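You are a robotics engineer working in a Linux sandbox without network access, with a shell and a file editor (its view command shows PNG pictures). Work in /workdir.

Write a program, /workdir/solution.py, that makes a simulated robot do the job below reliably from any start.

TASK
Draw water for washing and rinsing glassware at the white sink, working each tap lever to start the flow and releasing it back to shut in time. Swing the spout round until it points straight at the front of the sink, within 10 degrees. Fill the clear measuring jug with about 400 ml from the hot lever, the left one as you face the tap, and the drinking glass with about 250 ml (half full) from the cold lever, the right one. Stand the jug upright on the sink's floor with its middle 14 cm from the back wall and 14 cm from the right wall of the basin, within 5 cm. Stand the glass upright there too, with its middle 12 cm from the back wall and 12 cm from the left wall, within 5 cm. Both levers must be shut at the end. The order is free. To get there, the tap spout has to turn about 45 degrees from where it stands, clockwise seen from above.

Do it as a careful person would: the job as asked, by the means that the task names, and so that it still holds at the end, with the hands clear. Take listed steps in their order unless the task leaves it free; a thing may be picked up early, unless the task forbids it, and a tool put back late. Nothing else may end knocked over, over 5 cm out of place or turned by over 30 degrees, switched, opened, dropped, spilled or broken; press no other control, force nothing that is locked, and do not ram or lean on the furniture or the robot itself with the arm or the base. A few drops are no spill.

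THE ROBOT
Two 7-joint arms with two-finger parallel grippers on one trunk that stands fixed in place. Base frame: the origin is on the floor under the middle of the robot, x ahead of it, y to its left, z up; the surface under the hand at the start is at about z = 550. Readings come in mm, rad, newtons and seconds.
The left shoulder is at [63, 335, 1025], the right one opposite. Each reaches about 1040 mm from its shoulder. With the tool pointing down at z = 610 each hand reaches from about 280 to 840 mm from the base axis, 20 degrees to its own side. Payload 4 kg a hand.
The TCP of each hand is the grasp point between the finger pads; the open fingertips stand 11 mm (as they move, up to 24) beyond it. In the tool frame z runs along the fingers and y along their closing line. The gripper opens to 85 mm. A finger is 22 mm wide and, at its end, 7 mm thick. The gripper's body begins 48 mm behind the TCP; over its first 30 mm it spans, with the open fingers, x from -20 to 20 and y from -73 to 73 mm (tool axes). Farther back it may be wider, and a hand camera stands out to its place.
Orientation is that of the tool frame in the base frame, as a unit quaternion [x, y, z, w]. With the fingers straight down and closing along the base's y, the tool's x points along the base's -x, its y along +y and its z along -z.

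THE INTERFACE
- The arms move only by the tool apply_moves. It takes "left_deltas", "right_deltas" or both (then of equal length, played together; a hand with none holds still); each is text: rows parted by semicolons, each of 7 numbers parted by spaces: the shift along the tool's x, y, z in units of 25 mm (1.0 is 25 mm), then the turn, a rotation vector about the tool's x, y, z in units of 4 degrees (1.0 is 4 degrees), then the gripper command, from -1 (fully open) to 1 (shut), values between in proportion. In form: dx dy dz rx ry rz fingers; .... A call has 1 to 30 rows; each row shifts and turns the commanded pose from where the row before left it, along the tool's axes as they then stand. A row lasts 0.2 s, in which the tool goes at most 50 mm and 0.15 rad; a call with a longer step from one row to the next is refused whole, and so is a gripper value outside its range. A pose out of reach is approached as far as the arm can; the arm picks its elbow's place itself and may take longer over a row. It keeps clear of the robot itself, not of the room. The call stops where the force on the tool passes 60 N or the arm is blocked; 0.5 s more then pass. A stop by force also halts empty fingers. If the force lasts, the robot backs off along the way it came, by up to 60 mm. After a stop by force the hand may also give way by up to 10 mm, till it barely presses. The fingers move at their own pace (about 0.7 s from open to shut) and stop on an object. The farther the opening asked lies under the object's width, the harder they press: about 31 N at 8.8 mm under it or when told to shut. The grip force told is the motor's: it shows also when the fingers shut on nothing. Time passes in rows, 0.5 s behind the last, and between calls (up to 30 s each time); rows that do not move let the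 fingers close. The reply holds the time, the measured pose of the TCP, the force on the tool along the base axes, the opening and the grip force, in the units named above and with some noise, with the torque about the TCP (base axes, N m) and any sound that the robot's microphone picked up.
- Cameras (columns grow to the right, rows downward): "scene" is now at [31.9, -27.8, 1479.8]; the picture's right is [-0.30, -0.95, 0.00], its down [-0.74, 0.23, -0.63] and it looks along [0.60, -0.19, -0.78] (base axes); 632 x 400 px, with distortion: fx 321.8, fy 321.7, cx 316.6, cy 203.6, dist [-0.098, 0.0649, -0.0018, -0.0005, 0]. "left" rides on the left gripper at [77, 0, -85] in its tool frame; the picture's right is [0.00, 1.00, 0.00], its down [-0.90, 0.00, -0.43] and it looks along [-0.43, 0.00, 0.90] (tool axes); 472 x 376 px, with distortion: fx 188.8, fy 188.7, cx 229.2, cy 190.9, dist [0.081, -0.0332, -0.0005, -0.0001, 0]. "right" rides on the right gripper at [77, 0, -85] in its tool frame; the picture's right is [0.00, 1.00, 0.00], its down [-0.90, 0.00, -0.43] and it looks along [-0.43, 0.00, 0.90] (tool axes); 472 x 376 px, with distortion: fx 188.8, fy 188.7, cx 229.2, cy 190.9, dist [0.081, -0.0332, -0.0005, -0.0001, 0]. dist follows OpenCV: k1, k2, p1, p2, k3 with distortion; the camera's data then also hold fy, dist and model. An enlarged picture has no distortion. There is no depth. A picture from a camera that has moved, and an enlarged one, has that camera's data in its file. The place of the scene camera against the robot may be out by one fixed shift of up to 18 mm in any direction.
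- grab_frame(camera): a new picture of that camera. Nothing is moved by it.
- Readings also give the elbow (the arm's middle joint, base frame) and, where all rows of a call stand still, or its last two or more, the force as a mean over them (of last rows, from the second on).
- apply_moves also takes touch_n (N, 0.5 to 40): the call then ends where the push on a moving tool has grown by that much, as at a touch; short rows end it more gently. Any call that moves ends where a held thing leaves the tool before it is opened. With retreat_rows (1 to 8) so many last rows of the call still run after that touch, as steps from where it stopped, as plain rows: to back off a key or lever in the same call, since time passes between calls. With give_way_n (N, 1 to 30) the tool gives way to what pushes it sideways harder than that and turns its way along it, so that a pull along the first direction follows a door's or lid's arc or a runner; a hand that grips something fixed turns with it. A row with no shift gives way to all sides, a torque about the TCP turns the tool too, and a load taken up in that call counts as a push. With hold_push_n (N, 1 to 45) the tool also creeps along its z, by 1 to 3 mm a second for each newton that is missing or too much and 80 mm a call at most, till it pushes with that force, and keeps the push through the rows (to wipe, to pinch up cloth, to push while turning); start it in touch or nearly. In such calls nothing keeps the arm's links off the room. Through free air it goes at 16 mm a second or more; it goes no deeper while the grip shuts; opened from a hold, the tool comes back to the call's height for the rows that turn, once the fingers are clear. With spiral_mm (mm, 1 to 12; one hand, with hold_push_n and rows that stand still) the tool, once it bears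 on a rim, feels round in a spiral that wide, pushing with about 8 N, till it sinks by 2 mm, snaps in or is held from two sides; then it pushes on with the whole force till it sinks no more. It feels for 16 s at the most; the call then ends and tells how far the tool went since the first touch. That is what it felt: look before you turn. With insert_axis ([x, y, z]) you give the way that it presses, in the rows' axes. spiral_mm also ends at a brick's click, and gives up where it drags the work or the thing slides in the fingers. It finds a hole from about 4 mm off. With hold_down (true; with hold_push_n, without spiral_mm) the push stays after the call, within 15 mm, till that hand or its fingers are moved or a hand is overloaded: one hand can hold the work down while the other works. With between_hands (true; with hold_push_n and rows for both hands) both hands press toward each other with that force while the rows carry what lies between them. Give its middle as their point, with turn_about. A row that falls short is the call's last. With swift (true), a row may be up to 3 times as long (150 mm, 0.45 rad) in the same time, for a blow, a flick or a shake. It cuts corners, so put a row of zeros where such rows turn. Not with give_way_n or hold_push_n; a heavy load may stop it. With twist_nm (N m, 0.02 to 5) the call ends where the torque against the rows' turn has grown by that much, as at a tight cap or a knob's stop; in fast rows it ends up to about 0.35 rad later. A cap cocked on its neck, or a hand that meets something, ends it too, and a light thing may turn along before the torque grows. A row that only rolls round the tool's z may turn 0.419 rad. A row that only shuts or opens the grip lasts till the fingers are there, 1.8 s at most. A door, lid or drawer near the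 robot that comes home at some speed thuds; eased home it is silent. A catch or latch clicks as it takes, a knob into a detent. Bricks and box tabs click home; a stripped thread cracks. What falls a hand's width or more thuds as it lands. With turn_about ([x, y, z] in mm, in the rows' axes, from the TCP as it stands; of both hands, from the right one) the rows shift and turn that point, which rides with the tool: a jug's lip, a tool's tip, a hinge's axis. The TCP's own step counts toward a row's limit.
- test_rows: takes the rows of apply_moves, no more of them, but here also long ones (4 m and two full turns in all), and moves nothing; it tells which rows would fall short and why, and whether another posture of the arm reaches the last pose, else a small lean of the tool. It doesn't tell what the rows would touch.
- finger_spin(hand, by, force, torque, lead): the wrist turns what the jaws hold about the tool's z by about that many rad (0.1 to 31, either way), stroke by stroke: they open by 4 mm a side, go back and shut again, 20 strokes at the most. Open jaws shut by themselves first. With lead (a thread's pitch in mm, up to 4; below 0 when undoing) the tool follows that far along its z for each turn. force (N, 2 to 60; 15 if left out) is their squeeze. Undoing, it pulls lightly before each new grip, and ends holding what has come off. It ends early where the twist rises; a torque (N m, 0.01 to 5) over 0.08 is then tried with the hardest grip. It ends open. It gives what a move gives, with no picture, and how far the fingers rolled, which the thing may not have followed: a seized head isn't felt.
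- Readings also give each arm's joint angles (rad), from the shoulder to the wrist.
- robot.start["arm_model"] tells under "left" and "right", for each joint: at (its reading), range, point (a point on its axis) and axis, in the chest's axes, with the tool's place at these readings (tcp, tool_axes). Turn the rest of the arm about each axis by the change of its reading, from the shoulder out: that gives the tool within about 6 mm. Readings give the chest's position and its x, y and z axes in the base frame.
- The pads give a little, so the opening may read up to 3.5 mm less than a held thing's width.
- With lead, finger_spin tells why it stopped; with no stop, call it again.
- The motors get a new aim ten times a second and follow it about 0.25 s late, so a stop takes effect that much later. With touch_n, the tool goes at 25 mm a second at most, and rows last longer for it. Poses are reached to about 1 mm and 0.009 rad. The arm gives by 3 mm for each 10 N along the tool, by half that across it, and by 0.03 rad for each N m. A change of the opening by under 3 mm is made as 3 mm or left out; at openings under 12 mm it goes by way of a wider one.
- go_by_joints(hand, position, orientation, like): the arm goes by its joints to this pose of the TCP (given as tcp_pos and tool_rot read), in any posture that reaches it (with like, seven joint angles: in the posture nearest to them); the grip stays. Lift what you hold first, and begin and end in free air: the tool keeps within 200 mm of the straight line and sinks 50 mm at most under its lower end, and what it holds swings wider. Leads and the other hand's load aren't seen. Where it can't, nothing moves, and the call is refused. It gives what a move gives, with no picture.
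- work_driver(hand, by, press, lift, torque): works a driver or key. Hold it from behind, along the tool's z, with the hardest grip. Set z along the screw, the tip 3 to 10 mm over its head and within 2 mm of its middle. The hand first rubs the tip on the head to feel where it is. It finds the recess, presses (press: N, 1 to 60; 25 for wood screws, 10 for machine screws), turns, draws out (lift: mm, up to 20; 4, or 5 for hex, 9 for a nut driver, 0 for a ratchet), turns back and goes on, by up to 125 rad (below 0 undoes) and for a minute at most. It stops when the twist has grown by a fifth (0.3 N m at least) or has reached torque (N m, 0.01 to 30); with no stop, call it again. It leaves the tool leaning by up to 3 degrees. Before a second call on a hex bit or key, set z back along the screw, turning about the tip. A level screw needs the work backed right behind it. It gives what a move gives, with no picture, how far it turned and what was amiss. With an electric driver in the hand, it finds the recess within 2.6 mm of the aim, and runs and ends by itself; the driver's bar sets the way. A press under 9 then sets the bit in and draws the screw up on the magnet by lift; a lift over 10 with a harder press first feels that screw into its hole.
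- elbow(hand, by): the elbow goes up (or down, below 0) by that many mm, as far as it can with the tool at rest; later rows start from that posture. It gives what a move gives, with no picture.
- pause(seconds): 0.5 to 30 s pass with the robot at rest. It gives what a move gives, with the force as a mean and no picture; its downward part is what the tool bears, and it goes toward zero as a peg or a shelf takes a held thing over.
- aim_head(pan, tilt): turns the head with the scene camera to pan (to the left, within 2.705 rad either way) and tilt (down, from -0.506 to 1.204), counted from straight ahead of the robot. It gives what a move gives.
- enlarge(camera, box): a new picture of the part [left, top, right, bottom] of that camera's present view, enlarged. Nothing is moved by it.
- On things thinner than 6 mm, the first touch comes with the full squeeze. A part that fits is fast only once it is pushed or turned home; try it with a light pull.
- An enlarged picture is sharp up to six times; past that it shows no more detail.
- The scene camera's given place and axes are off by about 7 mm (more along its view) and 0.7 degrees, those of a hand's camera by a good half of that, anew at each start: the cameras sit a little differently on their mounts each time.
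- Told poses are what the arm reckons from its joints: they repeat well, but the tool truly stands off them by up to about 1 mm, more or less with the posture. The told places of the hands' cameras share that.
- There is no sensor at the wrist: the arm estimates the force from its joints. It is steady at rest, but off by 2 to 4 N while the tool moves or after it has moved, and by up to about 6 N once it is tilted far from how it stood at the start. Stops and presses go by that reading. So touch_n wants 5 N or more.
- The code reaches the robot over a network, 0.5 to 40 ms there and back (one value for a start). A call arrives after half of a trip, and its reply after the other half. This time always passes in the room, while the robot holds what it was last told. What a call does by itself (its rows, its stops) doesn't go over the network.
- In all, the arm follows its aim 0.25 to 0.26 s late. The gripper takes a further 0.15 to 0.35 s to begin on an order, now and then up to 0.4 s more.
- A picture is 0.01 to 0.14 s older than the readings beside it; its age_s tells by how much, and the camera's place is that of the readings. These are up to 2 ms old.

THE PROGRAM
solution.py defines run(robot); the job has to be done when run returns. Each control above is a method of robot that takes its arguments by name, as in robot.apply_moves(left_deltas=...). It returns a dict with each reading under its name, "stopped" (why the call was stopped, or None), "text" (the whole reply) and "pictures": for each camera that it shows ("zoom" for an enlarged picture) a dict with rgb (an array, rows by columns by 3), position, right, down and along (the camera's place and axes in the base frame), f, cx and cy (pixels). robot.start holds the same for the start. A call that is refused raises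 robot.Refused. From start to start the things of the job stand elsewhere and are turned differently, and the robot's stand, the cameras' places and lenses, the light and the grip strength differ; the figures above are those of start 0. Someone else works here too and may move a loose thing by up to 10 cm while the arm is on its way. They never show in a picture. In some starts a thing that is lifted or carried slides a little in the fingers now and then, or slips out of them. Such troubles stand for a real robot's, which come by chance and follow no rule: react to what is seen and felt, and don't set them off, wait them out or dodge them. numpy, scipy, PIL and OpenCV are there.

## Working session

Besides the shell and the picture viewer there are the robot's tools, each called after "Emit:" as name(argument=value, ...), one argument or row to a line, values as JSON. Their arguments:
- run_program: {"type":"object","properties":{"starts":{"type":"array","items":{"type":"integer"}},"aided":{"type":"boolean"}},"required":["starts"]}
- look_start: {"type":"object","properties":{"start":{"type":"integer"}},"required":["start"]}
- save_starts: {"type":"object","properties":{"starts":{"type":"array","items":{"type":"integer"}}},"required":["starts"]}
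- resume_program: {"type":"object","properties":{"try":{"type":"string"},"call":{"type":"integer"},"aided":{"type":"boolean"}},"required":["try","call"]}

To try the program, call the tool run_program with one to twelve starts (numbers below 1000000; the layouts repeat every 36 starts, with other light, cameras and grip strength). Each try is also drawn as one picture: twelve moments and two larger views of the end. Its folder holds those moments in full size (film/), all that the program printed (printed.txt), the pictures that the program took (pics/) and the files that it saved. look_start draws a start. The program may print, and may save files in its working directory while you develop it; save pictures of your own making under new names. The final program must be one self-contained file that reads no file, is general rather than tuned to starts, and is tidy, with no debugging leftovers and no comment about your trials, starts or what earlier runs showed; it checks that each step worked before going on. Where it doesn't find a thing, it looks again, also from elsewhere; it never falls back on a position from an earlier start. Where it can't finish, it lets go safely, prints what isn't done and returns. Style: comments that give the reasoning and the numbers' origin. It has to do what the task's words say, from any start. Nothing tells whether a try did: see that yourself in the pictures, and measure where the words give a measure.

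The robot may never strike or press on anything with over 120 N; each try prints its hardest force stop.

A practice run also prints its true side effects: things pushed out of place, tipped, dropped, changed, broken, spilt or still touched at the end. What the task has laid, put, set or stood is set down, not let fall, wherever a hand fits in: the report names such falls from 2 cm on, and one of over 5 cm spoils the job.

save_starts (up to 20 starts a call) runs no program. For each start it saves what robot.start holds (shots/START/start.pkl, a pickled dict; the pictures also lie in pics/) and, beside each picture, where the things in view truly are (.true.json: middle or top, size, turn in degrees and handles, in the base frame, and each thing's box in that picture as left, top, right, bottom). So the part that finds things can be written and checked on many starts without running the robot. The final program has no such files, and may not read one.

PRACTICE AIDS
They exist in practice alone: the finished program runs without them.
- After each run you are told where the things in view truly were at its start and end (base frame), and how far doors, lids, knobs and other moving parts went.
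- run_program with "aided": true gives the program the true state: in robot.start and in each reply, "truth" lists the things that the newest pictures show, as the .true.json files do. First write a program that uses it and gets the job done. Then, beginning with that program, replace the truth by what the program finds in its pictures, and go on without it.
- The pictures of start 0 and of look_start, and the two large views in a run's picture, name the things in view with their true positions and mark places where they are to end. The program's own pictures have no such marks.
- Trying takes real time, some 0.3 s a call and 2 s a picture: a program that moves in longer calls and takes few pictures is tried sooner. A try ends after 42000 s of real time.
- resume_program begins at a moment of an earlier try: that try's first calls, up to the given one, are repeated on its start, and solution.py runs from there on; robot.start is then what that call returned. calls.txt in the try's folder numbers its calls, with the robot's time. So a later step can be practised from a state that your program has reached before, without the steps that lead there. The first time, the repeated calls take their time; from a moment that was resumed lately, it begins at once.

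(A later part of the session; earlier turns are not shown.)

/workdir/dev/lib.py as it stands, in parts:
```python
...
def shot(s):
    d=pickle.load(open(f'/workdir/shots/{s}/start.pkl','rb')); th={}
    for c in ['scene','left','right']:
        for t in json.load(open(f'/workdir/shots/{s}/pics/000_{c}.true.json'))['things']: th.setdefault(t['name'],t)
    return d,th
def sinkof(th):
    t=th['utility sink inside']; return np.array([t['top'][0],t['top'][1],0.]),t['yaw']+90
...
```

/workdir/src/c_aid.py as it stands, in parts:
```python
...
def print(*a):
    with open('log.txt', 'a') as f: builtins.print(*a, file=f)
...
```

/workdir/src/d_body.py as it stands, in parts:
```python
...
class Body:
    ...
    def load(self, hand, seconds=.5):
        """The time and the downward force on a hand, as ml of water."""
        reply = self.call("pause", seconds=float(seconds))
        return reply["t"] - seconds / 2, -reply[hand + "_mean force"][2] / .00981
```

```bash
cd /workdir && cat src/f_act.py src/c_aid.py
```

```text
    def swing_spout(self):
        body = self.body
        ways = [way for hand in HANDS for way in self.plan_spout(hand)[:1]]
        if not ways:
            raise Trouble("no hand can swing the spout")
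        way = max(ways, key=lambda way: way.merit)
        hand = way.hand
        self.travel(way)
        try:
            body.reach(hand, way.p[1:3], way.R[1:3], pace=5, touch_n=15)
            if abs(body.grip(hand, 0) - 2 * PIPE) > 6:
                raise Trouble("the fingers missed the spout")
            body.grip(hand, 2 * PIPE + 5)
            self.spout = None
            body.reach(hand, way.p[3:-2], way.R[3:-2], pace=10)
            dbg('spout end', self, way, -3)
            self.spout = 0.
        finally:
            self.back_off(hand, 70, 80)

    def back_off(self, hand, opening, distance):
        self.body.grip(hand, opening)
        p, R = self.body.pose(hand)
        self.body.move(hand, p - distance * R[:, 2], R)

    def carry(self, plan):
        """Fetch a vessel, fill it if the plan goes by the spout, and stand it down."""
        body, vessel, way = self.body, plan.vessel, plan.way
        hand, R = way.hand, way.R
        self.travel(way)
        planned = vessel.pose
        self.eyes.look_closely(hand, vessel, self.vessels)
        shift = np.r_[(vessel.pose - planned)[:2], 0]
        if np.linalg.norm(shift) > 12 or vessel.pinch and abs(wrap(vessel.pose[2] - planned[2])) > 12:
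            raise Trouble(f"the {vessel.name} is not where it stood")
        # The small correction fades out over the first steps of the carry.
        p = way.p + np.clip((9 - np.arange(len(way.p))) / 6, 0, 1)[:, None] * shift
        try:
            body.reach(hand, p[1:3], R[1:3], pace=5, touch_n=8)
            dbg('at grasp', self, way, 2)
            width = body.grip(hand, 0)
            dbg('gripped', self, way, 2)
            if not vessel.held_width[0] <= width <= vessel.held_width[1]:
                raise Trouble(f"the fingers shut to {width:.0f} mm on the {vessel.name}")
            body.reach(hand, p[3], R[3], pace=5)
            dbg('lifted', self, way, 3)
            first = 4
            if plan.station:
                first = plan.station + 1
                body.reach(hand, p[4:first], R[4:first], pace=12)
                dbg('station', self, way, plan.station)
                self.fill(vessel, hand)
            body.reach(hand, p[first:-3], R[first:-3], pace=12)
            dbg('over goal', self, way, -4)
        finally:
            self.stand_down(hand, vessel)
        vessel.pose = plan.end

    def stand_down(self, hand, vessel):
        """Lower what the hand holds till the floor takes it, let go and rise."""
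        body = self.body
        p, R = body.pose(hand)
        if body.opening[hand] == 0:
            s = body.move(hand, [*p[:2], vessel.grip_z - 3], R, pace=2, touch_n=8)
            dbg('down %s' % s, self, hand)
            body.grip(hand, vessel.opening)
        body.move(hand, [*p[:2], vessel.grip_z + HOVER], R, pace=10)

    def fill(self, vessel, holder):
        body, hand = self.body, other(holder)
        ways = self.plan_lever(hand, vessel.side)
        if not ways:
            raise Trouble(f"the {hand} hand can't get at the lever")
        way = ways[0]
        self.travel(way)
        self.eyes.held(holder, vessel, 'empty')
        try:
            body.reach(hand, way.p[1:3], way.R[1:3], pace=5, touch_n=15)
            width = body.grip(hand, 0)
            dbg('lever', self, way, 2)
            if not 9 < width < 18:
                raise Trouble("the fingers missed the lever")
            body.rows(hand, np.zeros((3, 2, 3)), give_way_n=5)
            dbg('eased', self, way, 2)
            lever = Lever(body, hand)
            try:
                self.draw(vessel, holder, lever)
            finally:
                lever.shut()
        finally:
            self.back_off(hand, 40, 70)
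            self.withdraw(hand)
        self.eyes.held(holder, vessel, 'full')

    def wig(self, holder, p, R):
        self.body.move(holder, [p + 10 * Z, p], [R, R], pace=5)
        self.body.load(holder)
        return self.body.load(holder, 1)[1]

    def draw(self, vessel, holder, lever):
        body = self.body
        p, R = body.pose(holder)
        w0 = [self.wig(holder, p, R) for _ in range(3)]
        tare = w0[-1]
        t0 = body.readings['t']
        lever.turn_to(22)
        t1 = body.readings['t']
        log = []
        while True:
            t, load = body.load(holder)
            log.append((t, load - tare))
            if len(log) < 5:
                continue
            rate = np.polyfit(*np.transpose(log[1:]), 1)[0]
            if rate * (t - t1 + 2) > vessel.wanted or len(log) > 70:
                break
        a = lever.angle()
        t2 = body.readings['t']
        lever.shut()
        t3 = body.readings['t']
        after = [body.load(holder, 1)[1] - tare for _ in range(2)]
        w1 = [self.wig(holder, p, R) for _ in range(3)]
        print(' DRAW', vessel.name, 'lever %.1f rate %.1f' % (a, rate), 'open %.2f run %.2f shut %.2f' % (t1 - t0, t2 - t1, t3 - t2), 'rate*run %.0f' % (rate * (t2 - t1)), 'after', np.round(after), 'w0', np.round(np.array(w0) - tare), 'w1', np.round(np.array(w1) - tare))
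        print(' LOG', ' '.join('%.0f' % v for _, v in log))
        vessel.ml = vessel.wanted

    # -- the whole job

    def next_step(self):
        """Do the next thing that is wanting; False if there is none."""
        if abs(self.spout) > 3:
            self.swing_spout()
            return True
        for vessel in self.vessels:
            if vessel.filled():
                continue
            plan = self.plan_fill(vessel)
            if not plan:
                # Either the other vessel is in the way, or this one stands
                # where only a steep grasp, which would block the stream, fits.
                order = [vessel, *(v for v in self.vessels if v is not vessel)]
                if self.plan_fill(vessel, ignore_other=True):
                    order.reverse()
                plan = self.plan_shift(order[0], True) or self.plan_shift(order[1], True)
            if not plan:
                raise Trouble(f"found no way to bring the {vessel.name} under the spout")
            self.carry(plan)
            return True
        for vessel in self.vessels:
            if vessel.off_goal() > 25:
                plan = self.plan_shift(vessel, False)
                if not plan:
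                    raise Trouble(f"found no way to bring the {vessel.name} to its place")
                self.carry(plan)
                return True
        return False

    def take_stock(self):
        for hand in HANDS:
            self.withdraw(hand)
        self.spout = self.eyes.survey(self.vessels)

    def run(self):
        body = self.body
        self.eyes.find_sink()
        for hand, side in zip(HANDS, (1, -1)):
            eye = body.frame.inward([300, 300 * side, 1300])
            self.lookout[hand] = self.plan_look(hand, eye, 650 * Z, 30)
            self.withdraw(hand)
        for _ in range(8):
            try:
                self.take_stock()
                if not self.next_step():
                    print("done", body.readings['t'])
                    return
            except Trouble as trouble:
                print("Trouble:", trouble)


class Lever:
    """A lever that a hand has gripped while it was shut."""

    def __init__(self, body, hand):
        self.body, self.hand = body, hand
        self.shut_pose = body.pose(hand)
        self.lag = 0.
        self.is_open = False

    def angle(self):
        a, b = self.shut_pose[0] - AXLE, self.body.pose(self.hand)[0] - AXLE
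        return np.degrees(np.arctan2(a[0], a[2]) - np.arctan2(b[0], b[2]))

    def command(self, angle):
        self.body.move(self.hand, *tipped(*self.shut_pose, np.linspace(self.angle(), angle, 4)[1:]), pace=25)

    def turn_to(self, angle):
        self.is_open = True
        self.command(angle + self.lag)
        self.lag = max(0, angle + self.lag - self.angle())
        dbg('opened %.1f lag %.1f' % (self.angle(), self.lag), self, self.hand)

    def shut(self):
        for push in (3, 5, 8):
            if not self.is_open:
                return
            self.command(-self.lag - push)
            dbg('shut %.1f' % self.angle(), self, self.hand)
            self.is_open = self.angle() > .5


def run(robot):
    Job(robot).run()
import pickle, builtins
def print(*a):
    with open('log.txt', 'a') as f: builtins.print(*a, file=f)
CAMERA = np.array([77., 0., -85.])
def dbg(tag, job, way, k=None):
    b = job.body; h = way if isinstance(way, str) else way.hand; r = b.readings
    e = '' if k is None else 'elb %.0f' % np.linalg.norm(b.frame.inward(r[h + '_elbow']) - b.arms[h].forward(way.q[k])[2][3])
    print(' t%.0f' % r['t'], tag, h[0], b.pose(h)[0].round(1), 'F', (np.array(r[h + '_wrist_force']) @ b.frame.axes).round(1), 'w', r[h + '_width'], e)

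class Eyes:
    def __init__(self, body):
        self.body = body; self.truth = {}; self.data = []
        self.upd(body.robot.start)
    def upd(self, r):
        for t in r.get('truth') or []: self.truth[t['name']] = t
        return r
    def pic(self, c): return self.upd(self.body.call('grab_frame', camera=c))['pictures'][c]
    def zoom(self, c, pic, pts):
        P = self.body.frame.outward(pts) - pic['position']; z = P @ pic['along']
        uv = np.c_[P @ pic['right'] / z * pic['f'] + pic['cx'], P @ pic['down'] / z * pic['f'] + pic['cy']]
        h, w = pic['rgb'].shape[:2]
        box = np.clip(np.r_[uv.min(0), uv.max(0)], 0, [w, h, w, h])
        return self.upd(self.body.call('enlarge', camera=c, box=[int(v) for v in box]))['pictures']['zoom']
    def save(self, kind, **kw):
        self.data.append(dict(kind=kind, truth=dict(self.truth), readings={k: v for k, v in self.body.readings.items() if k not in ('pictures', 'truth')}, opening=dict(self.body.opening), **kw))
        pickle.dump((self.body.robot.start, self.data), open('data.pkl', 'wb'))
    def find_sink(self):
        t = self.truth['utility sink inside']
        self.body.set_frame(Frame(t['top'][0], t['top'][1], t['yaw'] + 90)); self.yaw = t['yaw'] + 90
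        d = self.body.frame.outward(np.array([100., 0, 800])) - [0, 0, 1480]
        self.body.call('aim_head', pan=float(np.arctan2(d[1], d[0])), tilt=float(np.arctan2(-d[2], np.hypot(*d[:2]))))
    def true_pose(self, v):
        t = self.truth['measuring jug' if v.pinch else 'drinking glass']
        y = t['yaw'] - self.yaw
        return np.r_[self.body.frame.inward(t['centre'])[:2] - v.middle * heading(y)[:2], y]
    def survey(self, vessels):
        pics = {}
        box = np.array([(a * 250, b * 282, z) for a in (1, -1) for b in (1, -1) for z in (550, 862)], float)
        for c in ('scene', 'left', 'right'):
            pics[c] = self.pic(c); pics[c + 'z'] = self.zoom(c, pics[c], box)
        pics['tap'] = self.zoom('scene', pics['scene'], np.array([(a, b, z) for a in (90, 330) for b in (-200, 200) for z in (900, 1240)], float))
        for v in vessels: v.pose = self.true_pose(v)
        self.save('survey', pics=pics, ml=[v.ml for v in vessels])
        print('survey t%.0f' % self.body.readings['t'], [v.pose.round() for v in vessels], [self.truth[n].get('now') for n in ('tap spout', 'hot tap', 'cold tap') if n in self.truth])
        return self.truth['tap spout']['now']
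    def look_closely(self, hand, v, vessels):
        pics = {c: self.pic(c) for c in ('scene', 'left', 'right')}
        v.pose = self.true_pose(v); self.save('close', pics=pics, hand=hand, name=v.name)
    def held(self, hand, v, tag):
        pics = {c: self.pic(c) for c in ('scene', hand)}
        t = self.truth['measuring jug' if v.pinch else 'drinking glass']
        print(' held', tag, self.true_pose(v).round(), t['foot_top_z'], t['tilt'])
        self.save('held', pics=pics, hand=hand, name=v.name, tag=tag, ml=v.ml)


TRACE = []
def trace(body, control, arguments, reply):
    if control in ('apply_moves', 'go_by_joints'):
        TRACE.append((control, arguments, {k: v for k, v in reply.items() if k != 'pictures'}))
        pickle.dump((body.robot.start, TRACE), open('trace.pkl', 'wb'))
```

```bash
cd /workdir && cat src/c_see.py; cat dev/lib.py dev/p1.py dev/p2.py; ls dev runs
```

```text
# -------------------------------------------------------------------- seeing
#
# Things are found by their outlines, since clear walls show little else. An
# outline is a table of short pieces: middle (3), run (3) and a radius by which
# the piece moves sideways, to the edge of a round body as the camera sees it.

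def stroke(corners, piece, radius=0.):
    corners, rows = np.array(corners, float), []
    for a, b in zip(corners, corners[1:]):
        n = max(1, round(np.linalg.norm(b - a) / piece))
        rows += [[*a + (b - a) * (i + .5) / n, *(b - a) / n, radius] for i in range(n)]
    return np.array(rows)


def tube(corners, piece, radius):
    return np.vstack([stroke(corners, piece, radius), stroke(corners, piece, -radius)])


def arc(radius, z, pieces, first=0, last=360):
    return radius * heading(np.linspace(first, last, pieces + 1)) + z * Z


def flanks(foot, top):
    """The two sides of a vessel with these radii at its foot and its top."""
    return np.array([[0, 0, FLOOR + 145 * s, 0, 0, 14, sign * (foot + s * (top - foot))]
                     for s in np.arange(.05, 1, .1) for sign in (1, -1)])


def rim_outline(x, y, corner):
    """The sink's rim along both sides and the front."""
    left = [(x - corner, y, RIM), *arc(corner, RIM, 3, 90, 180) + (corner - x, y - corner, 0)]
    return stroke(np.vstack([left, np.array(left[::-1]) * [1, -1, 1]]), 25)


SINK = np.vstack([rim_outline(248, 280, 40), rim_outline(236, 268, 28),
                  stroke([(255, 280, 860), (346, 280, 860), (346, -280, 860), (255, -280, 860)], 25)])
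GLASS = np.vstack([stroke(arc(33, 696, 24), 30), stroke(arc(35, 555, 12), 30), flanks(35, 35)])
JUG_BODY = np.vstack([stroke(arc(59.5, 695, 32), 30), stroke(arc(50, 551, 16), 30), flanks(50, 59.5)])
JUG = np.vstack([stroke([(-72, 0, 695), (-68, 9, 695), *arc(59.5, 695, 26, 132, -132),
                         (-68, -9, 695), (-72, 0, 695)], 12), JUG_BODY[32:]]
                + [stroke([(60, y, 686), (89, y, 686), (97, y, 676), (101, y, 600)], 10) for y in (10, -10)])
# The edges of the open finger pads, in the tool frame.
PADS = np.vstack([stroke(np.array(edge) * [1, side, 1], 3) for side in (1, -1) for edge in (
    [(-11, 42.5, -24), (-11, 42.5, 11), (11, 42.5, 11), (11, 49.5, 11)],
    [(11, 43.5, 9), (11, 43.5, -26)], [(11, 49.5, 9), (11, 49.5, -24)])])
CAMERA = np.array([77., 0., -85.])      # a hand's camera, in the tool frame
DRAIN, DRAIN_RADIUS = np.array([0., 0.]), 44.
DIRECTIONS = 12


def edge_evidence(grey):
    """For each of 12 directions, how much each pixel looks like an edge or a
    thin line. It is scaled by the picture's grain and by the clutter nearby, so
    that a faint edge counts nearly as much as a strong one; chance gives 0."""
    y, x = np.mgrid[-9:10, -9:10].astype(np.float32)
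    energy = []
    for a in np.arange(DIRECTIONS) * np.pi / DIRECTIONS:
        along, across = x * np.cos(a) + y * np.sin(a), y * np.cos(a) - x * np.sin(a)
        bell = np.exp(-(along / 3.5)**2 / 2 - across**2 / 2)
        ridge = bell * (across**2 - (bell * across**2).sum() / bell.sum())
        parts = [cv2.filter2D(grey, -1, kernel) for kernel in (bell * across, ridge)]
        energy.append(np.hypot(*[part / (np.median(np.abs(part)) + 1e-6) for part in parts]))
    energy = np.array(energy) / np.median(energy)
    energy /= cv2.GaussianBlur(energy.mean(0), (0, 0), 3) + 1
    return (energy - energy.mean()).astype(np.float32)


class View:
    """A picture with its camera in a frame; shift corrects the camera's place."""

    def __init__(self, picture, frame, shift=0., shrink=1):
        self.eye = frame.inward(picture["position"]) + shift
        self.axes = np.array([picture[k] for k in ("right", "down", "along")]) @ frame.axes
        self.focal = picture["f"] / shrink
        self.centre = (np.array([picture["cx"], picture["cy"]]) + .5) / shrink - .5
        self.k1, self.k2 = picture.get("dist", (0, 0))[:2]
        grey = cv2.resize(picture["rgb"].astype(np.float32).mean(2), None,
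                          fx=1 / shrink, fy=1 / shrink, interpolation=cv2.INTER_AREA)
        self.size = np.array(grey.shape[::-1])
        self.evidence = edge_evidence(np.sqrt(grey + 4)).reshape(-1, self.size[0])

    def pixels(self, points):
        q = (points - self.eye) @ self.axes.T
        xy = q[..., :2] / np.maximum(q[..., 2:], 1)
        r2 = np.minimum((xy**2).sum(-1, keepdims=True), 2.6)    # the lens model's range
        return xy * (1 + r2 * (self.k1 + r2 * self.k2)) * self.focal + self.centre

    def crossing(self, points, z):
        """Where the lines of sight to the points cross a height."""
        sight = points - self.eye
        return self.eye[:2] + sight[..., :2] * (z - self.eye[2]) / sight[..., 2:]

    def read(self, middle, run, radius):
        """The evidence for pieces (poses by pieces), and how much each counts."""
        sight = unit(middle - self.eye)
        side = np.cross(run, sight)
        middle = middle + radius[:, None] * unit(side)
        a, b = self.pixels(middle - run / 2), self.pixels(middle + run / 2)
        at, way = (a + b) / 2, b - a
        sheet = np.rint(np.arctan2(way[..., 1], way[..., 0]) * DIRECTIONS / np.pi) % DIRECTIONS
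        evidence = cv2.remap(self.evidence, (at + sheet[..., None] * [0, self.size[1]]).astype(np.float32),
                             None, cv2.INTER_LINEAR)
        # A piece that points at the camera shows nothing.
        weight = ((at > 2) & (at < self.size - 3)).all(-1) * np.linalg.norm(side, axis=-1)
        return evidence, weight / np.linalg.norm(run, axis=-1), middle

    def support(self, pieces):
        evidence, weight, _ = self.read(*pieces)
        return (evidence * weight).mean(-1)

    def support_in_basin(self, pieces):
        """Summed evidence and weight, but for what the sink's rim hides and
        what lies in front of the drain's bright ring."""
        evidence, weight, middle = self.read(*pieces)
        weight = weight * (np.linalg.norm(self.crossing(middle, FLOOR) - DRAIN, axis=-1) > DRAIN_RADIUS)
        if self.eye[2] > RIM:
            weight *= (np.abs(self.crossing(middle, RIM)) < (230, 262)).all(-1)
        return np.stack([(evidence * weight).mean(-1), weight.mean(-1)])


def placed(outline, poses):
    """An outline's pieces at poses of x, y, yaw and perhaps a lift."""
    T = spin(Z, poses[:, 2]).swapaxes(1, 2)
    shift = np.c_[poses[:, :2], poses[:, 3:].sum(1)]
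    return outline[:, :3] @ T + shift[:, None], outline[:, 3:6] @ T, outline[:, 6]


def lattice(centre, span, step):
    axes = [np.arange(-round(s / d), round(s / d) + 1) * d for s, d in zip(span, step)]
    return centre + np.stack(np.meshgrid(*axes, indexing="ij"), -1).reshape(-1, len(axes))


def scores(score, tried):
    return np.concatenate([score(tried[i:i + 1000]) for i in range(0, len(tried), 1000)])


def best_fit(score, centre, span, step):
    """The best parameters on a lattice, refined three times, and their score."""
    span, step = np.array(span, float), np.array(step, float)
    for _ in range(4):
        tried = lattice(centre, span, step)
        values = scores(score, tried)
        centre, span, step = tried[values.argmax()], step * (span > 0), step / 2
    return centre, values.max()


def align(view, outline, span, step):
    """The shift of a camera that lays a known outline on its picture."""
    middle, run, radius = outline[:, :3], outline[:, 3:6], outline[:, 6]
    shift, score = best_fit(lambda tried: view.support((middle - (tried @ view.axes)[:, None], run, radius)),
                            np.zeros(3), span, step)
    return shift @ view.axes, score


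def vessel_score(views, outline):
    """Mean evidence for a vessel's poses; what is little seen is marked down."""
    def score(poses):
        pieces = placed(outline, poses)
        evidence, weight = sum(view.support_in_basin(pieces) for view in views)
        return evidence / (weight + .15 * len(views))
    return score


def find_vessel(views, vessel, centre=(0, 0), span=BASIN):
    """The best pose of a vessel on the floor, its score, and the score of the
    best rival place. The round body is searched for first, then the yaw."""
    body, whole = (JUG_BODY, JUG) if vessel.pinch else (GLASS, GLASS)
    tried = lattice(np.r_[centre, 0], [*span, 0], [3, 3, 1])
    tried = tried[(np.abs(tried[:, :2]) < BASIN - vessel.posts[0, 1] + 18).all(1)]
    values, found = scores(vessel_score(views, body), tried), []
    for _ in range(4):
        peak = tried[values.argmax()]
        values[np.linalg.norm(tried - peak, axis=1) < 20] = -np.inf
        found.append(best_fit(vessel_score(views, whole), peak, [4, 4, 180 * (vessel.pinch > 0)], [2, 2, 4]))
    found.sort(key=lambda fit: -fit[1])
    return *found[0], found[1][1]


def spout_outline(angles):
    outline = np.vstack([tube(spout_line(0)[3:] - TAP, 15, radius) for radius in (PIPE - 1.5, PIPE + .5)])
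    return placed(outline, np.c_[np.tile(TAP[:2], (len(angles), 1)), angles])


import numpy as np, cv2, json, pickle
from scipy.spatial.transform import Rotation as Rot
np.set_printoptions(precision=2, suppress=True, linewidth=170)
DOWN=np.diag([-1.,1.,-1.])
def rz(d): return Rot.from_euler('z',d,degrees=True).as_matrix()
def ry(d): return Rot.from_euler('y',d,degrees=True).as_matrix()
def rx(d): return Rot.from_euler('x',d,degrees=True).as_matrix()
def tool(az,tilt,roll=0):
    """fingers point down, leaning by tilt toward azimuth az; camera on the low side"""
    return rz(az)@ry(-tilt)@DOWN@rz(roll)
def grip_cmd(w): return float(np.clip(1-2*w/85.,-1,1))
class Bot:
    def __init__(s,robot):
        s.r=robot; s.last=robot.start; s.g={'left':-1,'right':-1}
        s.truth={}
        s.upd(robot.start)
        for h in s.g:
            if s.last[h+'_finger_force']>5: s.g[h]=1
            else: s.g[h]=grip_cmd(s.last[h+'_width'])
    def upd(s,r):
        if 'left_tcp_pos' in r: s.last=r
        for t in r.get('truth',[]) or []: s.truth[t['name']]=t
        return r
    def pose(s,h):
        return np.array(s.last[h+'_tcp_pos'],float), Rot.from_quat(s.last[h+'_tool_rot']).as_matrix()
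    def rows(s,h,way,step=40,ang=0.12,start=None):
        p,R=start or s.pose(h); out=[]
        for q,Q in way:
            q=np.array(q,float); Q=R if Q is None else Q
            rv=Rot.from_matrix(R.T@Q).as_rotvec()
            n=max(1,int(np.ceil(max(np.linalg.norm(q-p)/step,np.linalg.norm(rv)/ang))))
            d=(q-p)/n; dR=Rot.from_rotvec(rv/n).as_matrix()
            for i in range(n):
                out.append(np.r_[R.T@d/25,np.degrees(rv/n)/4,s.g[h]]); R=R@dR
            p=q
        return out
    def txt(s,rows): return '; '.join(' '.join('%.4f'%v for v in r) for r in rows)
    def go(s,h,way,step=40,ang=0.12,quiet=False,**kw):
        rows=s.rows(h,way,step,ang)
        for i in range(0,len(rows),30):
            r=s.upd(s.r.apply_moves(**{h+'_deltas':s.txt(rows[i:i+30])},**kw))
            if r['stopped']: break
        if not quiet: s.show(h,np.array(way[-1][0]))
        return r
    def show(s,h,aim=None):
        r=s.last; p,R=s.pose(h)
        print('t%.1f'%r['t'],h,'p',p,'' if aim is None else 'err %s'%(p-aim),'F',r[h+'_wrist_force'],r.get(h+'_mean force',''),'M',r[h+'_moment'],'w',r[h+'_width'],r[h+'_finger_force'],'q',r[h+'_joint angles'],'el',r[h+'_elbow'],'STOP '+str(r['stopped']) if r['stopped'] else '',{k:v for k,v in r.items() if 'sound' in k or 'hear' in k} or '')
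    def grip(s,h,w):
        s.g[h]=grip_cmd(w)
        r=s.upd(s.r.apply_moves(**{h+'_deltas':'0 0 0 0 0 0 %.3f'%s.g[h]})); s.show(h); return r
    def pic(s,c): return s.upd(s.r.grab_frame(camera=c))['pictures'][c]
    def zoom(s,c,box): return s.upd(s.r.enlarge(camera=c,box=[int(v) for v in box]))['pictures']['zoom']
    def sink(s):
        t=s.truth['utility sink inside']; yaw=t['yaw']+90
        return np.array([t['top'][0],t['top'][1],0.]),yaw
def project(c,P):
    P=np.asarray(P,float)-np.array(c['position'])
    z=P@np.array(c['along']); x=P@np.array(c['right'])/z; y=P@np.array(c['down'])/z
    if 'dist' in c:
        k1,k2,p1,p2,k3=c['dist']; r2=x*x+y*y; k=1+r2*(k1+r2*(k2+r2*k3))
        x,y=x*k+2*p1*x*y+p2*(r2+2*x*x),y*k+p1*(r2+2*y*y)+2*p2*x*y
    return np.stack([c['cx']+c['f']*x,c['cy']+c.get('fy',c['f'])*y],-1)
def ray(c,uv):
    uv=np.asarray(uv,float).reshape(-1,1,2)
    K=np.array([[c['f'],0,c['cx']],[0,c.get('fy',c['f']),c['cy']],[0,0,1]])
    n=cv2.undistortPoints(uv,K,np.array(c.get('dist',[0,0,0,0,0]),float)).reshape(-1,2)
    d=n[:,:1]*np.array(c['right'])+n[:,1:]*np.array(c['down'])+np.array(c['along'])
    return d/np.linalg.norm(d,axis=1,keepdims=True)
def onplane(c,uv,z):
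    d=ray(c,uv); p=np.array(c['position']); return p+d*((z-p[2])/d[:,2:])
def loadpic(f):
    c=json.load(open(f[:-4]+'.json')); c['rgb']=cv2.imread(f)[...,::-1].copy(); return c
def tri(obs):
    A=np.zeros((3,3));b=np.zeros(3);L=[]
    for c,uv in obs:
        d=ray(c,uv)[0];M=np.eye(3)-np.outer(d,d);A+=M;b+=M@np.array(c['position']);L.append((M,np.array(c['position'])))
    X=np.linalg.solve(A,b); return X,[round(float(np.linalg.norm(M@(X-p))),1) for M,p in L]

def skew(a): return np.array([[0,-a[2],a[1]],[a[2],0,-a[0]],[-a[1],a[0],0]])
class Kin:
    def __init__(s,start,h):
        m=start['arm_model'][h]; C=np.array(start['chest axes']).T; o=np.array(start['chest position'])
        s.at=np.array(m['at']); s.lo,s.hi=np.array(m['range']).T
        s.pt=np.array(m['point'])@C.T+o; ax=np.array(m['axis'])@C.T; s.ax=ax/np.linalg.norm(ax,axis=1,keepdims=True)
        s.tcp=C@np.array(m['tcp'])+o; s.R=Rot.from_matrix(C@np.array(m['tool_axes']).T).as_matrix()
        s.K=np.array([skew(a) for a in s.ax])
    def fk(s,q):
        q=np.atleast_2d(q); n=len(q); R=np.tile(np.eye(3),(n,1,1)); t=np.zeros((n,3)); P=np.zeros((n,7,3)); A=np.zeros((n,7,3))
        for i in range(7):
            P[:,i]=R@s.pt[i]+t; A[:,i]=R@s.ax[i]
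            a=(q[:,i]-s.at[i])[:,None,None]
            R=R@(np.eye(3)+np.sin(a)*s.K[i]+(1-np.cos(a))*(s.K[i]@s.K[i])); t=P[:,i]-R@s.pt[i]
        return R@s.tcp+t,R@s.R,P,A
    def ik(s,q,p,Q,it=40,margin=0.02):
        q=np.atleast_2d(q).copy()
        for k in range(it+1):
            t,R,P,A=s.fk(q)
            e=np.c_[(p-t)/300,Rot.from_matrix(Q@R.transpose(0,2,1)).as_rotvec()]
            if k==it: break
            J=np.concatenate([np.cross(A,t[:,None]-P)/300,A],2).transpose(0,2,1)
            dq=(J.transpose(0,2,1)@np.linalg.solve(J@J.transpose(0,2,1)+1e-3*np.eye(6),e[...,None]))[...,0]
            dq*=np.minimum(1,0.5/(np.abs(dq).max(1,keepdims=True)+1e-9))
            q=np.clip(q+dq,s.lo+margin,s.hi-margin)
        return q,np.linalg.norm(e,axis=1)<0.004
    def all(s,p,Q,n=200):
        q=np.random.default_rng(0).uniform(s.lo,s.hi,(n,7)); q,ok=s.ik(q,p,Q,60); return q[ok]
def joints(b,h,p,R,like=None):
    kw={} if like is None else dict(like=[float(v) for v in like])
    r=b.upd(b.r.go_by_joints(hand=h,position=[float(v) for v in p],orientation=[float(v) for v in Rot.from_matrix(R).as_quat()],**kw)); b.show(h,np.array(p)); return r
def best(b,K,h,p,R):
    q=K.all(p,R); cur=np.array(b.last[h+'_joint angles'])
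    el=K.fk(q)[2][:,3]
    cost=np.linalg.norm(q-cur,axis=1)-el[:,2]/100-3*np.minimum(np.minimum(q-K.lo,K.hi-q).min(1),0.5)
    return q[np.argmin(cost)]
def across(zdir,rod,up=1):
    z=np.array(zdir,float); z/=np.linalg.norm(z); y=np.cross(z,rod)*up; y/=np.linalg.norm(y); return np.c_[np.cross(y,z),y,z]
def shot(s):
    d=pickle.load(open(f'/workdir/shots/{s}/start.pkl','rb')); th={}
    for c in ['scene','left','right']:
        for t in json.load(open(f'/workdir/shots/{s}/pics/000_{c}.true.json'))['things']: th.setdefault(t['name'],t)
    return d,th
def sinkof(th):
    t=th['utility sink inside']; return np.array([t['top'][0],t['top'][1],0.]),t['yaw']+90
def samp(im,uv):
    sh=uv.shape[:-1]; uv=uv.reshape(-1,2).astype(np.float32); n=len(uv); pad=(-n)%1024
    uv=np.vstack([uv,np.zeros((pad,2),np.float32)]).reshape(-1,1024,2)
    return cv2.remap(im,uv,None,cv2.INTER_LINEAR,borderMode=cv2.BORDER_CONSTANT,borderValue=0).ravel()[:n].reshape(sh)
import sys,time,glob,pickle,types; sys.path.insert(0,'/workdir/dev')
from lib import sinkof,np,Rot,cv2
src=''.join(open('/workdir/src/'+f).read() for f in('a_head.py','b_plan.py','c_see.py'))
M=types.ModuleType('M'); sys.modules['M']=M; exec(src,M.__dict__); from M import *
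def true_pose(F,yaw,th,v):
    t=th['measuring jug' if v.pinch else 'drinking glass']; y=t['yaw']-yaw
    return np.r_[F.inward(t['centre'])[:2]-v.middle*heading(y)[:2],y]
def surveys(pat):
    for run in sorted(glob.glob(pat)):
        try: st,D=pickle.load(open(run+'/data.pkl','rb'))
        except FileNotFoundError: continue
        for k,d in enumerate(D): yield run,k,st,d
if __name__=='__main__':
  for run,k,st,d in surveys(sys.argv[1]):
    if d['kind']!='survey' or k>int(sys.argv[2]): continue
    t0=time.time(); O,yaw=sinkof(d['truth']); F=Frame(O[0],O[1],yaw); vs=[]; o=''
    for c in('scene','left','right'):
        v=View(d['pics'][c+'z'],F); s,q=align(v,SINK,[24,24,32],[3,3,8]); v.eye+=s; vs.append(v); o+=' %.1f'%q
        if c=='scene': ss=s
    for ves in make_vessels():
        p,q,r=find_vessel(vs,ves); e=p-true_pose(F,yaw,d['truth'],ves); e[2]=wrap(e[2])*(ves.pinch>0); o+=' | %s %.2f/%.2f'%(e.round(),q,r)
    v=View(d['pics'].get('tap',d['pics']['scene']),F,ss); a,q=best_fit(lambda G:v.support(spout_outline(G[:,0])),[0],[90],[1]); o+=' | spout %.1f %.2f'%(a[0]-d['truth']['tap spout']['now'],q)
    print(run[5:],k,o,'%.1fs'%(time.time()-t0),flush=True)
import sys; sys.path.insert(0,'/workdir/dev')
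from p1 import *
def overlay(pic,v,pieces,box=None,k=1.0):
    im=pic['rgb'][...,::-1].astype(float); lo,hi=np.percentile(im,[1,99.5]); im=np.clip((im-lo)*255/(hi-lo),0,255).astype(np.uint8)
    im=cv2.resize(im,None,fx=k,fy=k,interpolation=cv2.INTER_CUBIC); e,w,m=v.read(*pieces); sc=pic['rgb'].shape[1]/v.size[0]
    for p,x in zip((v.pixels(m)[0]+.5)*k*sc,e[0]): cv2.circle(im,(int(p[0]),int(p[1])),1,(0,255,0) if x>.5 else (0,0,255),-1)
    return im
if __name__=='__main__':
  ims=[]
  for run,k,st,d in surveys('runs/013*'):
    if run[-3:] not in('123','124','130'): continue
    O,yaw=sinkof(d['truth']); F=Frame(O[0],O[1],yaw)
    v=View(d['pics']['scenez'],F); s,q=align(v,SINK,[24,24,32],[3,3,8]); v.eye+=s; print(s@v.axes.T)
    a=overlay(d['pics']['scenez'],v,placed(np.vstack([SINK,stroke(arc(44,550,16),30)]),np.zeros((1,3))))
    v=View(d['pics']['tap'],F,s); b=overlay(d['pics']['tap'],v,placed(tube(spout_line(45),15,12),np.zeros((1,3))))
    ims.append(np.hstack([a,b]))
  cv2.imwrite('/tmp/m.png',np.vstack(ims))
dev:
__pycache__
fake.py
geo.py
level.py
lib.py
p1.py
p2.py
see.py
t1.py
t2.py
t3.py
t4.py
t5.py

runs:
003_start1
004_start2
005_start2
006_start2
007_start36
007_start37
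007_start41
007_start50
007_start51
007_start52
007_start60
007_start66
008_start15
009_start3
010_start0
010_start14
010_start16
010_start5
011_start0
012_start0
012_start14
012_start16
013_start100
013_start101
013_start102
013_start105
013_start106
013_start109
013_start115
013_start122
013_start123
013_start124
013_start130
013_start132
```

```bash
cd /workdir && cat > dev/v1.py <<'EOF'
import sys; sys.path.insert(0,'/workdir/dev')
from p1 import *
run=sys.argv[1]; k=int(sys.argv[2]); keys=sys.argv[3].split(',')
st,D=pickle.load(open(run+'/data.pkl','rb'))
print([(i,d['kind'],d.get('name'),d.get('tag')) for i,d in enumerate(D)])
d=D[k]; ims=[]
for c in keys:
    p=d['pics'][c]; im=p['rgb'][...,::-1]; print(c,im.shape,p['f'])
    ims.append(cv2.resize(im,None,fx=640/im.shape[0],fy=640/im.shape[0]))
rows=[np.hstack(ims[i:i+2]) for i in range(0,len(ims),2)]
w=max(r.shape[1] for r in rows)
cv2.imwrite('/tmp/m.png',np.vstack([np.pad(r,((0,0),(0,w-r.shape[1]),(0,0))) for r in rows]))
EOF
python dev/v1.py runs/013_start123 0 scenez,tap,leftz,rightz; cat dev/t1.py; cat dev/level.py
```

```text
[(0, 'survey', None, None)]
scenez (396, 632, 3) 579.0
tap (396, 632, 3) 703.1
leftz (376, 472, 3) 293.6
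rightz (376, 472, 3) 336.3
import sys,time; sys.path.insert(0,'/workdir/dev')
from lib import *
from see import *
import see
A=[];B=[];SH=[]
for s in range(36):
    d,th=shot(s);O,yaw=sinkof(th); t0=time.time(); T=np.r_[O[:2],yaw]
    v=View(d['pictures']['scene'],shrink=3)
    c,sc=best_fit(lambda G:v.support(*placed(SINK,*G.T)),np.array([550.,0,0]),[250,330,66],[12,12,3])
    vs=[];vr=[];o=''
    for h in('left','right'):
        p=np.array(d[h+'_tcp_pos']);R=Rot.from_quat(d[h+'_tool_rot']).as_matrix()
        sh,q=calib(d['pictures'][h],p,R); o+=' %s %.1f'%(sh,q); SH.append(sh)
        vs.append(View(d['pictures'][h],R@sh)); vr.append(View(d['pictures'][h]))
    f,q=best_fit(lambda G:sum(v.support(*placed(SINK,*G.T)) for v in vs),c,[48,48,4],[3,3,1])
    g,q2=best_fit(lambda G:sum(v.support(*placed(SINK,*G.T)) for v in vr),c,[48,48,4],[3,3,1])
    A.append(f-T);B.append(g-T)
    print(s,c-T,'%.2f'%sc,f-T,'%.2f'%q,g-T,'%.2f'%q2,o,'%.1fs'%(time.time()-t0))
print(np.mean(A,0),np.std(A,0),np.mean(B,0),np.std(B,0),np.mean(SH,0),np.std(SH,0))
import sys; sys.path.insert(0,'/workdir/dev')
from lib import *
from see import *
def aligned(pic,O,yaw):
    v=View(pic); P,T,r=placed(SINK,O[0],O[1],yaw)
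    g,q=best_fit(lambda G:v.support(P-(G@v.axes)[:,None],T,r),np.zeros(3),[24,24,32],[2,2,8]); v.eye=v.eye+g@v.axes
    rgb=cv2.GaussianBlur(pic['rgb'].astype(np.float32),(0,0),.8); v.blue=np.log((rgb[...,2]+rgb[...,1]+10)/(2*rgb[...,0]+10)); v.rgb=pic['rgb']
    return v
a=np.radians(np.arange(0,360,6)); ring=np.c_[np.cos(a),np.sin(a),0*a]
def level(vs,c,jug):
    def sc(G):
        C=np.c_[c+G[:,:2],550+G[:,2]][:,None]; r=G[:,3,None,None]
        return sum(np.clip(samp(v.blue,v.pixels(C+(r-2)*ring))-samp(v.blue,v.pixels(C+(r+2)*ring)),-.08,.08).mean(1) for v in vs)
    return best_fit(sc,np.array([0,0,70,50 if jug else 32.]),[6,6,64,2],[2,2,2,2])
def crop(v,c,g):
    C=np.r_[c,620]; m=v.pixels(C[None])[0]; half=100*v.f[0]/((C-v.eye)@v.axes[2]); k=100/half
    M=np.array([[k,0,100-m[0]*k],[0,k,100-m[1]*k]]); im=cv2.warpAffine(v.rgb[...,::-1].copy(),M,(200,200),flags=cv2.INTER_CUBIC).astype(float)
    lo,hi=np.percentile(im,[1,99.5]); im=np.clip((im-lo)*255/(hi-lo+1),0,255).astype(np.uint8)
    for p in (v.pixels(np.r_[c+g[:2],550+g[2]]+g[3]*ring[::3])@M[:,:2].T+M[:,2]): cv2.circle(im,tuple((p+.5).astype(int)),0,(0,0,255),-1)
    return im
if __name__=='__main__':
  rows=[]
  for run in sys.argv[1:]:
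    st,D=pickle.load(open(run+'/data.pkl','rb')); d=[d for d in D if d['kind']=='survey'][-1]; O,yaw=sinkof(d['truth'])
    vs=[aligned(d['pics'][c+'z'],O,yaw) for c in('scene','left','right')]; o=run; row=[]
    for n in('drinking glass','measuring jug'):
        t=d['truth'][n]; jug=n[0]=='m'; c=np.array(t['centre'][:2])-jug*15*rz(t['yaw'])[:2,0]
        g,q=level(vs,c,jug); o+=' %s %s %.2f'%(n[-5:],g,q); row+=[crop(v,c,g) for v in vs]
    print(o); rows.append(np.hstack(row))
  cv2.imwrite('/tmp/m.png',np.vstack(rows))
```

View /tmp/m.png

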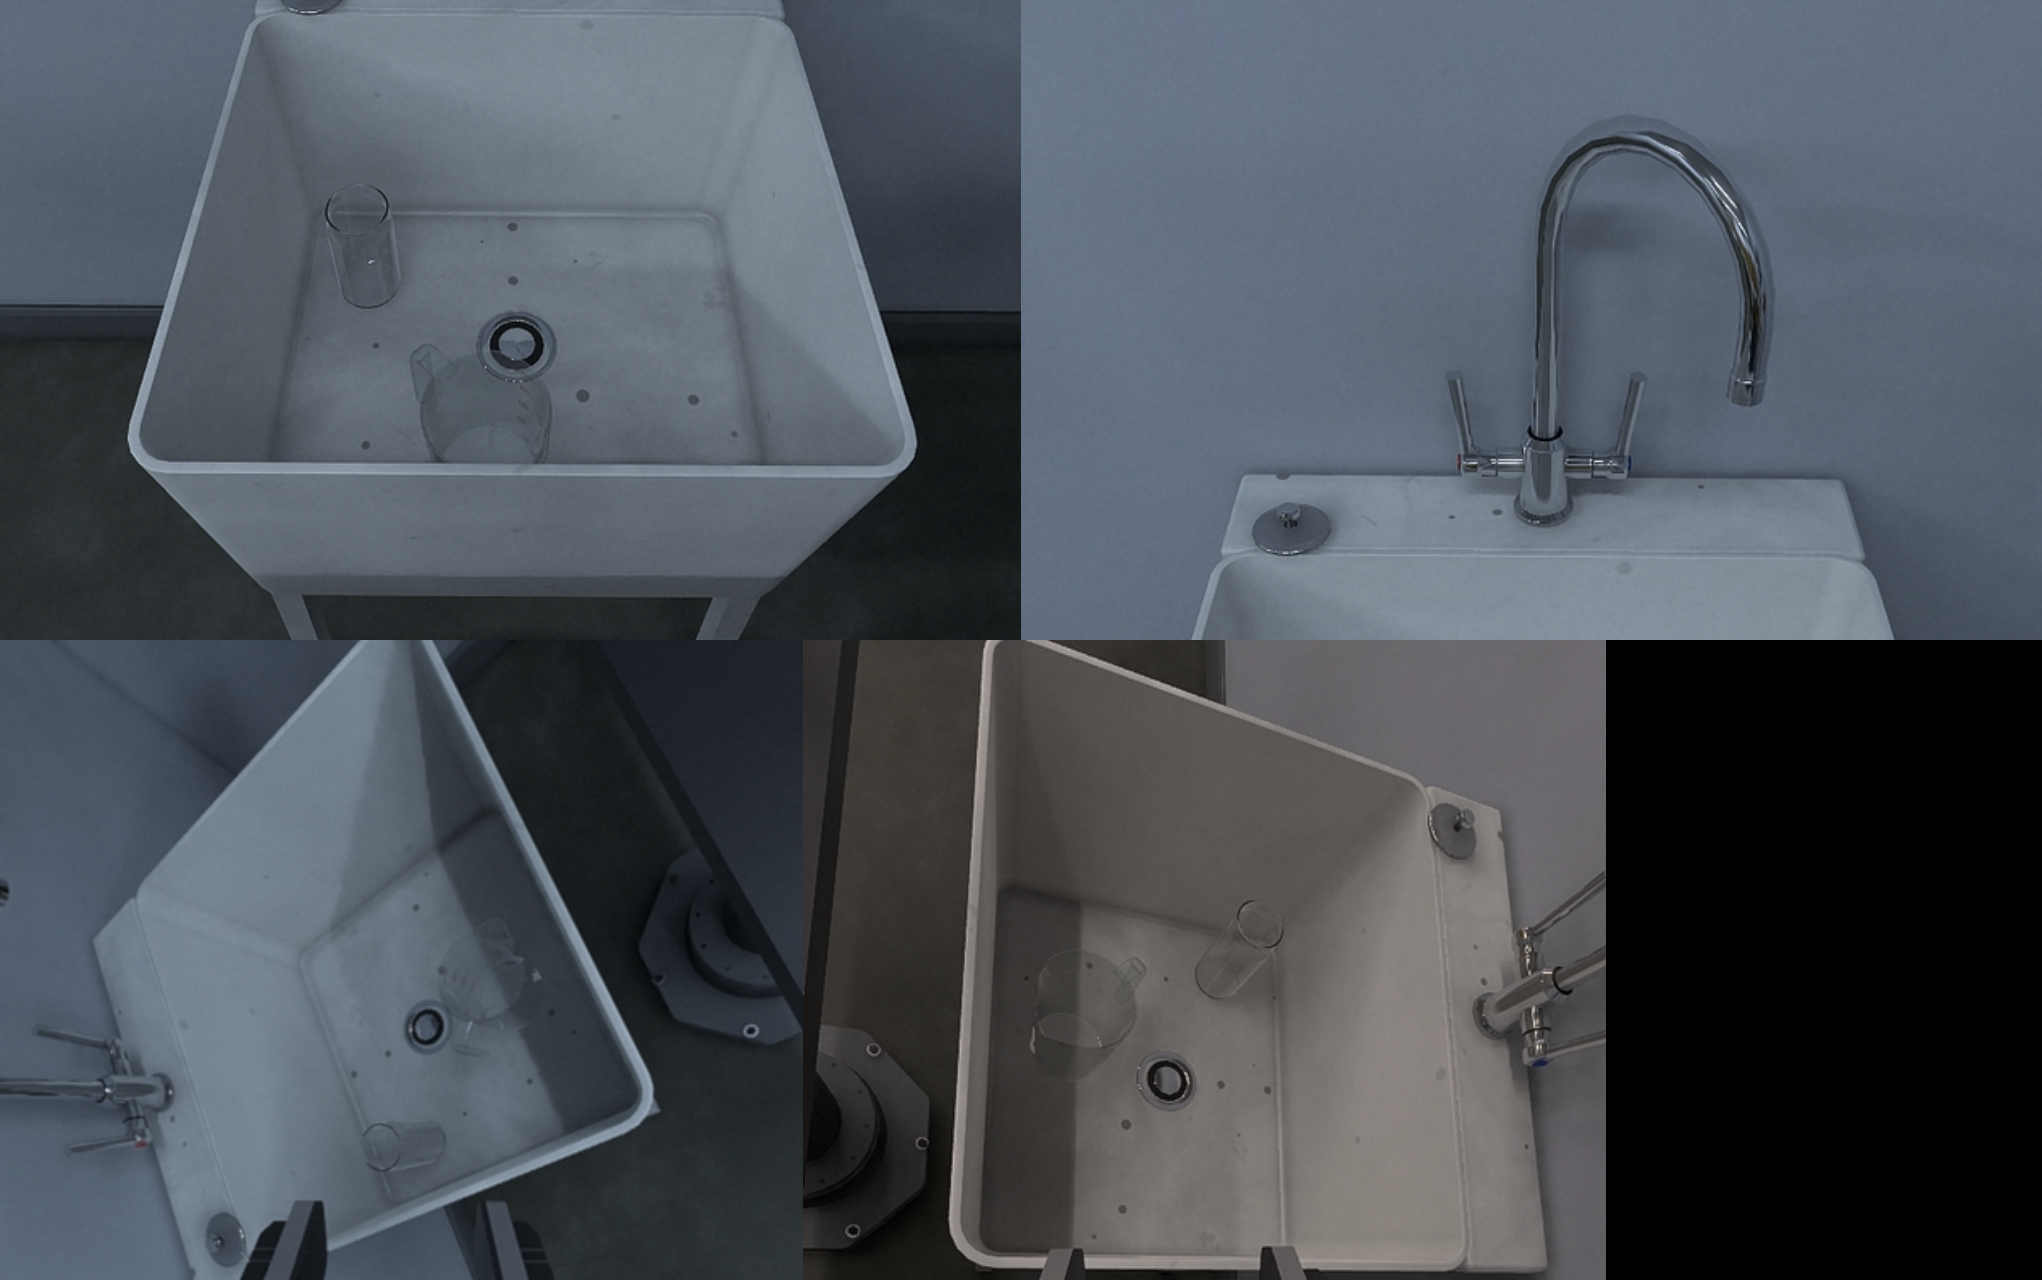

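```bash
cd /workdir && python - <<'EOF'
import sys; sys.path.insert(0,'/workdir/dev')
from lib import *
vals=set()
for s in range(36):
    d,th=shot(s); vals.add((th['tap spout'].get('now'),th['hot tap'].get('now'),th['cold tap'].get('now')))
print(vals)
d,th=shot(0)
for n,t in th.items(): print({k:v for k,v in t.items() if k not in('box',)})
print(np.array([np.r_[sinkof(shot(s)[1])[0][:2],sinkof(shot(s)[1])[1]] for s in range(36)]).round().T)
EOF
grep -n "def calib" -A14 dev/see.py
```

```text
68:def calib(pic,p,R,pads=PADS):
69-    v=View(pic)
70-    return best_fit(lambda G:v.support((pads[:,:3]-G[:,None])@R.T+p,pads[:,3:6]@R.T,pads[:,6]),np.zeros(3),[10]*3,[1]*3,2)Traceback (most recent call last):
  File "<stdin>", line 5, in <module>
KeyError: 'hot tap'
```

```bash
cd /workdir && python - <<'EOF'
import sys; sys.path.insert(0,'/workdir/dev')
from lib import *
vals=set()
for s in range(36):
    d,th=shot(s); vals.add(tuple(th.get(n,{}).get('now') for n in('tap spout','hot tap','cold tap')))
print(vals)
d,th=shot(0)
for n,t in th.items(): print({k:v for k,v in t.items() if k not in('box',)})
print(np.array([np.r_[sinkof(shot(s)[1])[0][:2],sinkof(shot(s)[1])[1]] for s in range(36)]).round().T)
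EOF
```

```text
{(45.0, None, None)}
{'name': 'tap spout', 'centre': [690.0, -105.0, 1130.0], 'handles': [[611.0, -184.0, 1093.0]], 'moves': 'turns', 'axis': [0.0, 0.0, 1.0], 'pivot': [745.0, -50.0, 950.0], 'now': 45.0, 'shut_open': [0.0, 60.0]}
{'name': 'measuring jug', 'centre': [309.0, -99.0, 622.0], 'size': [173.0, 120.0, 145.0], 'yaw': 4.0, 'tilt': 0, 'foot_top_z': [550.0, 695.0], 'handles': [[389.0, -93.0, 630.0]]}
{'name': 'utility sink inside', 'top': [443.0, -50.0, 550.0], 'size': [504.0, 434.0], 'yaw': -90.0}
{'name': 'drinking glass', 'centre': [460.0, 116.0, 624.0], 'size': [72.0, 70.0, 148.0], 'yaw': 58.0, 'tilt': 0, 'foot_top_z': [550.0, 698.0]}
[[ 443.  493.  493.  443.  443.  493.  493.  443.  443.  443.  443.  443.  443.  443.  596.  543.  596.  493.  443.  493.  443.  493.  443.  443.  596.  493.  443.
   443.  493.  443.  493.  443.  493.  443.  443.  443.]
 [ -50.  -50.   50.    0.    0.  -50.   50.    0.    0.    0.    0.    0.  -50.    0.  111.    0. -111.   50.    0.    0.    0.    0.  -50.    0.  -40.    0.  -50.
     0.  -50.   50.  -50.    0.    0.  -50.   50.  -50.]
 [   0.    0.    0.    0.    0.    0.    0.    0.    0.    0.    0.    0.    0.    0.  -45.    0.   45.    0.    0.    0.    0.    0.    0.    0.   45.    0.    0.
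     0.    0.    0.    0.    0.    0.    0.    0.    0.]]
```

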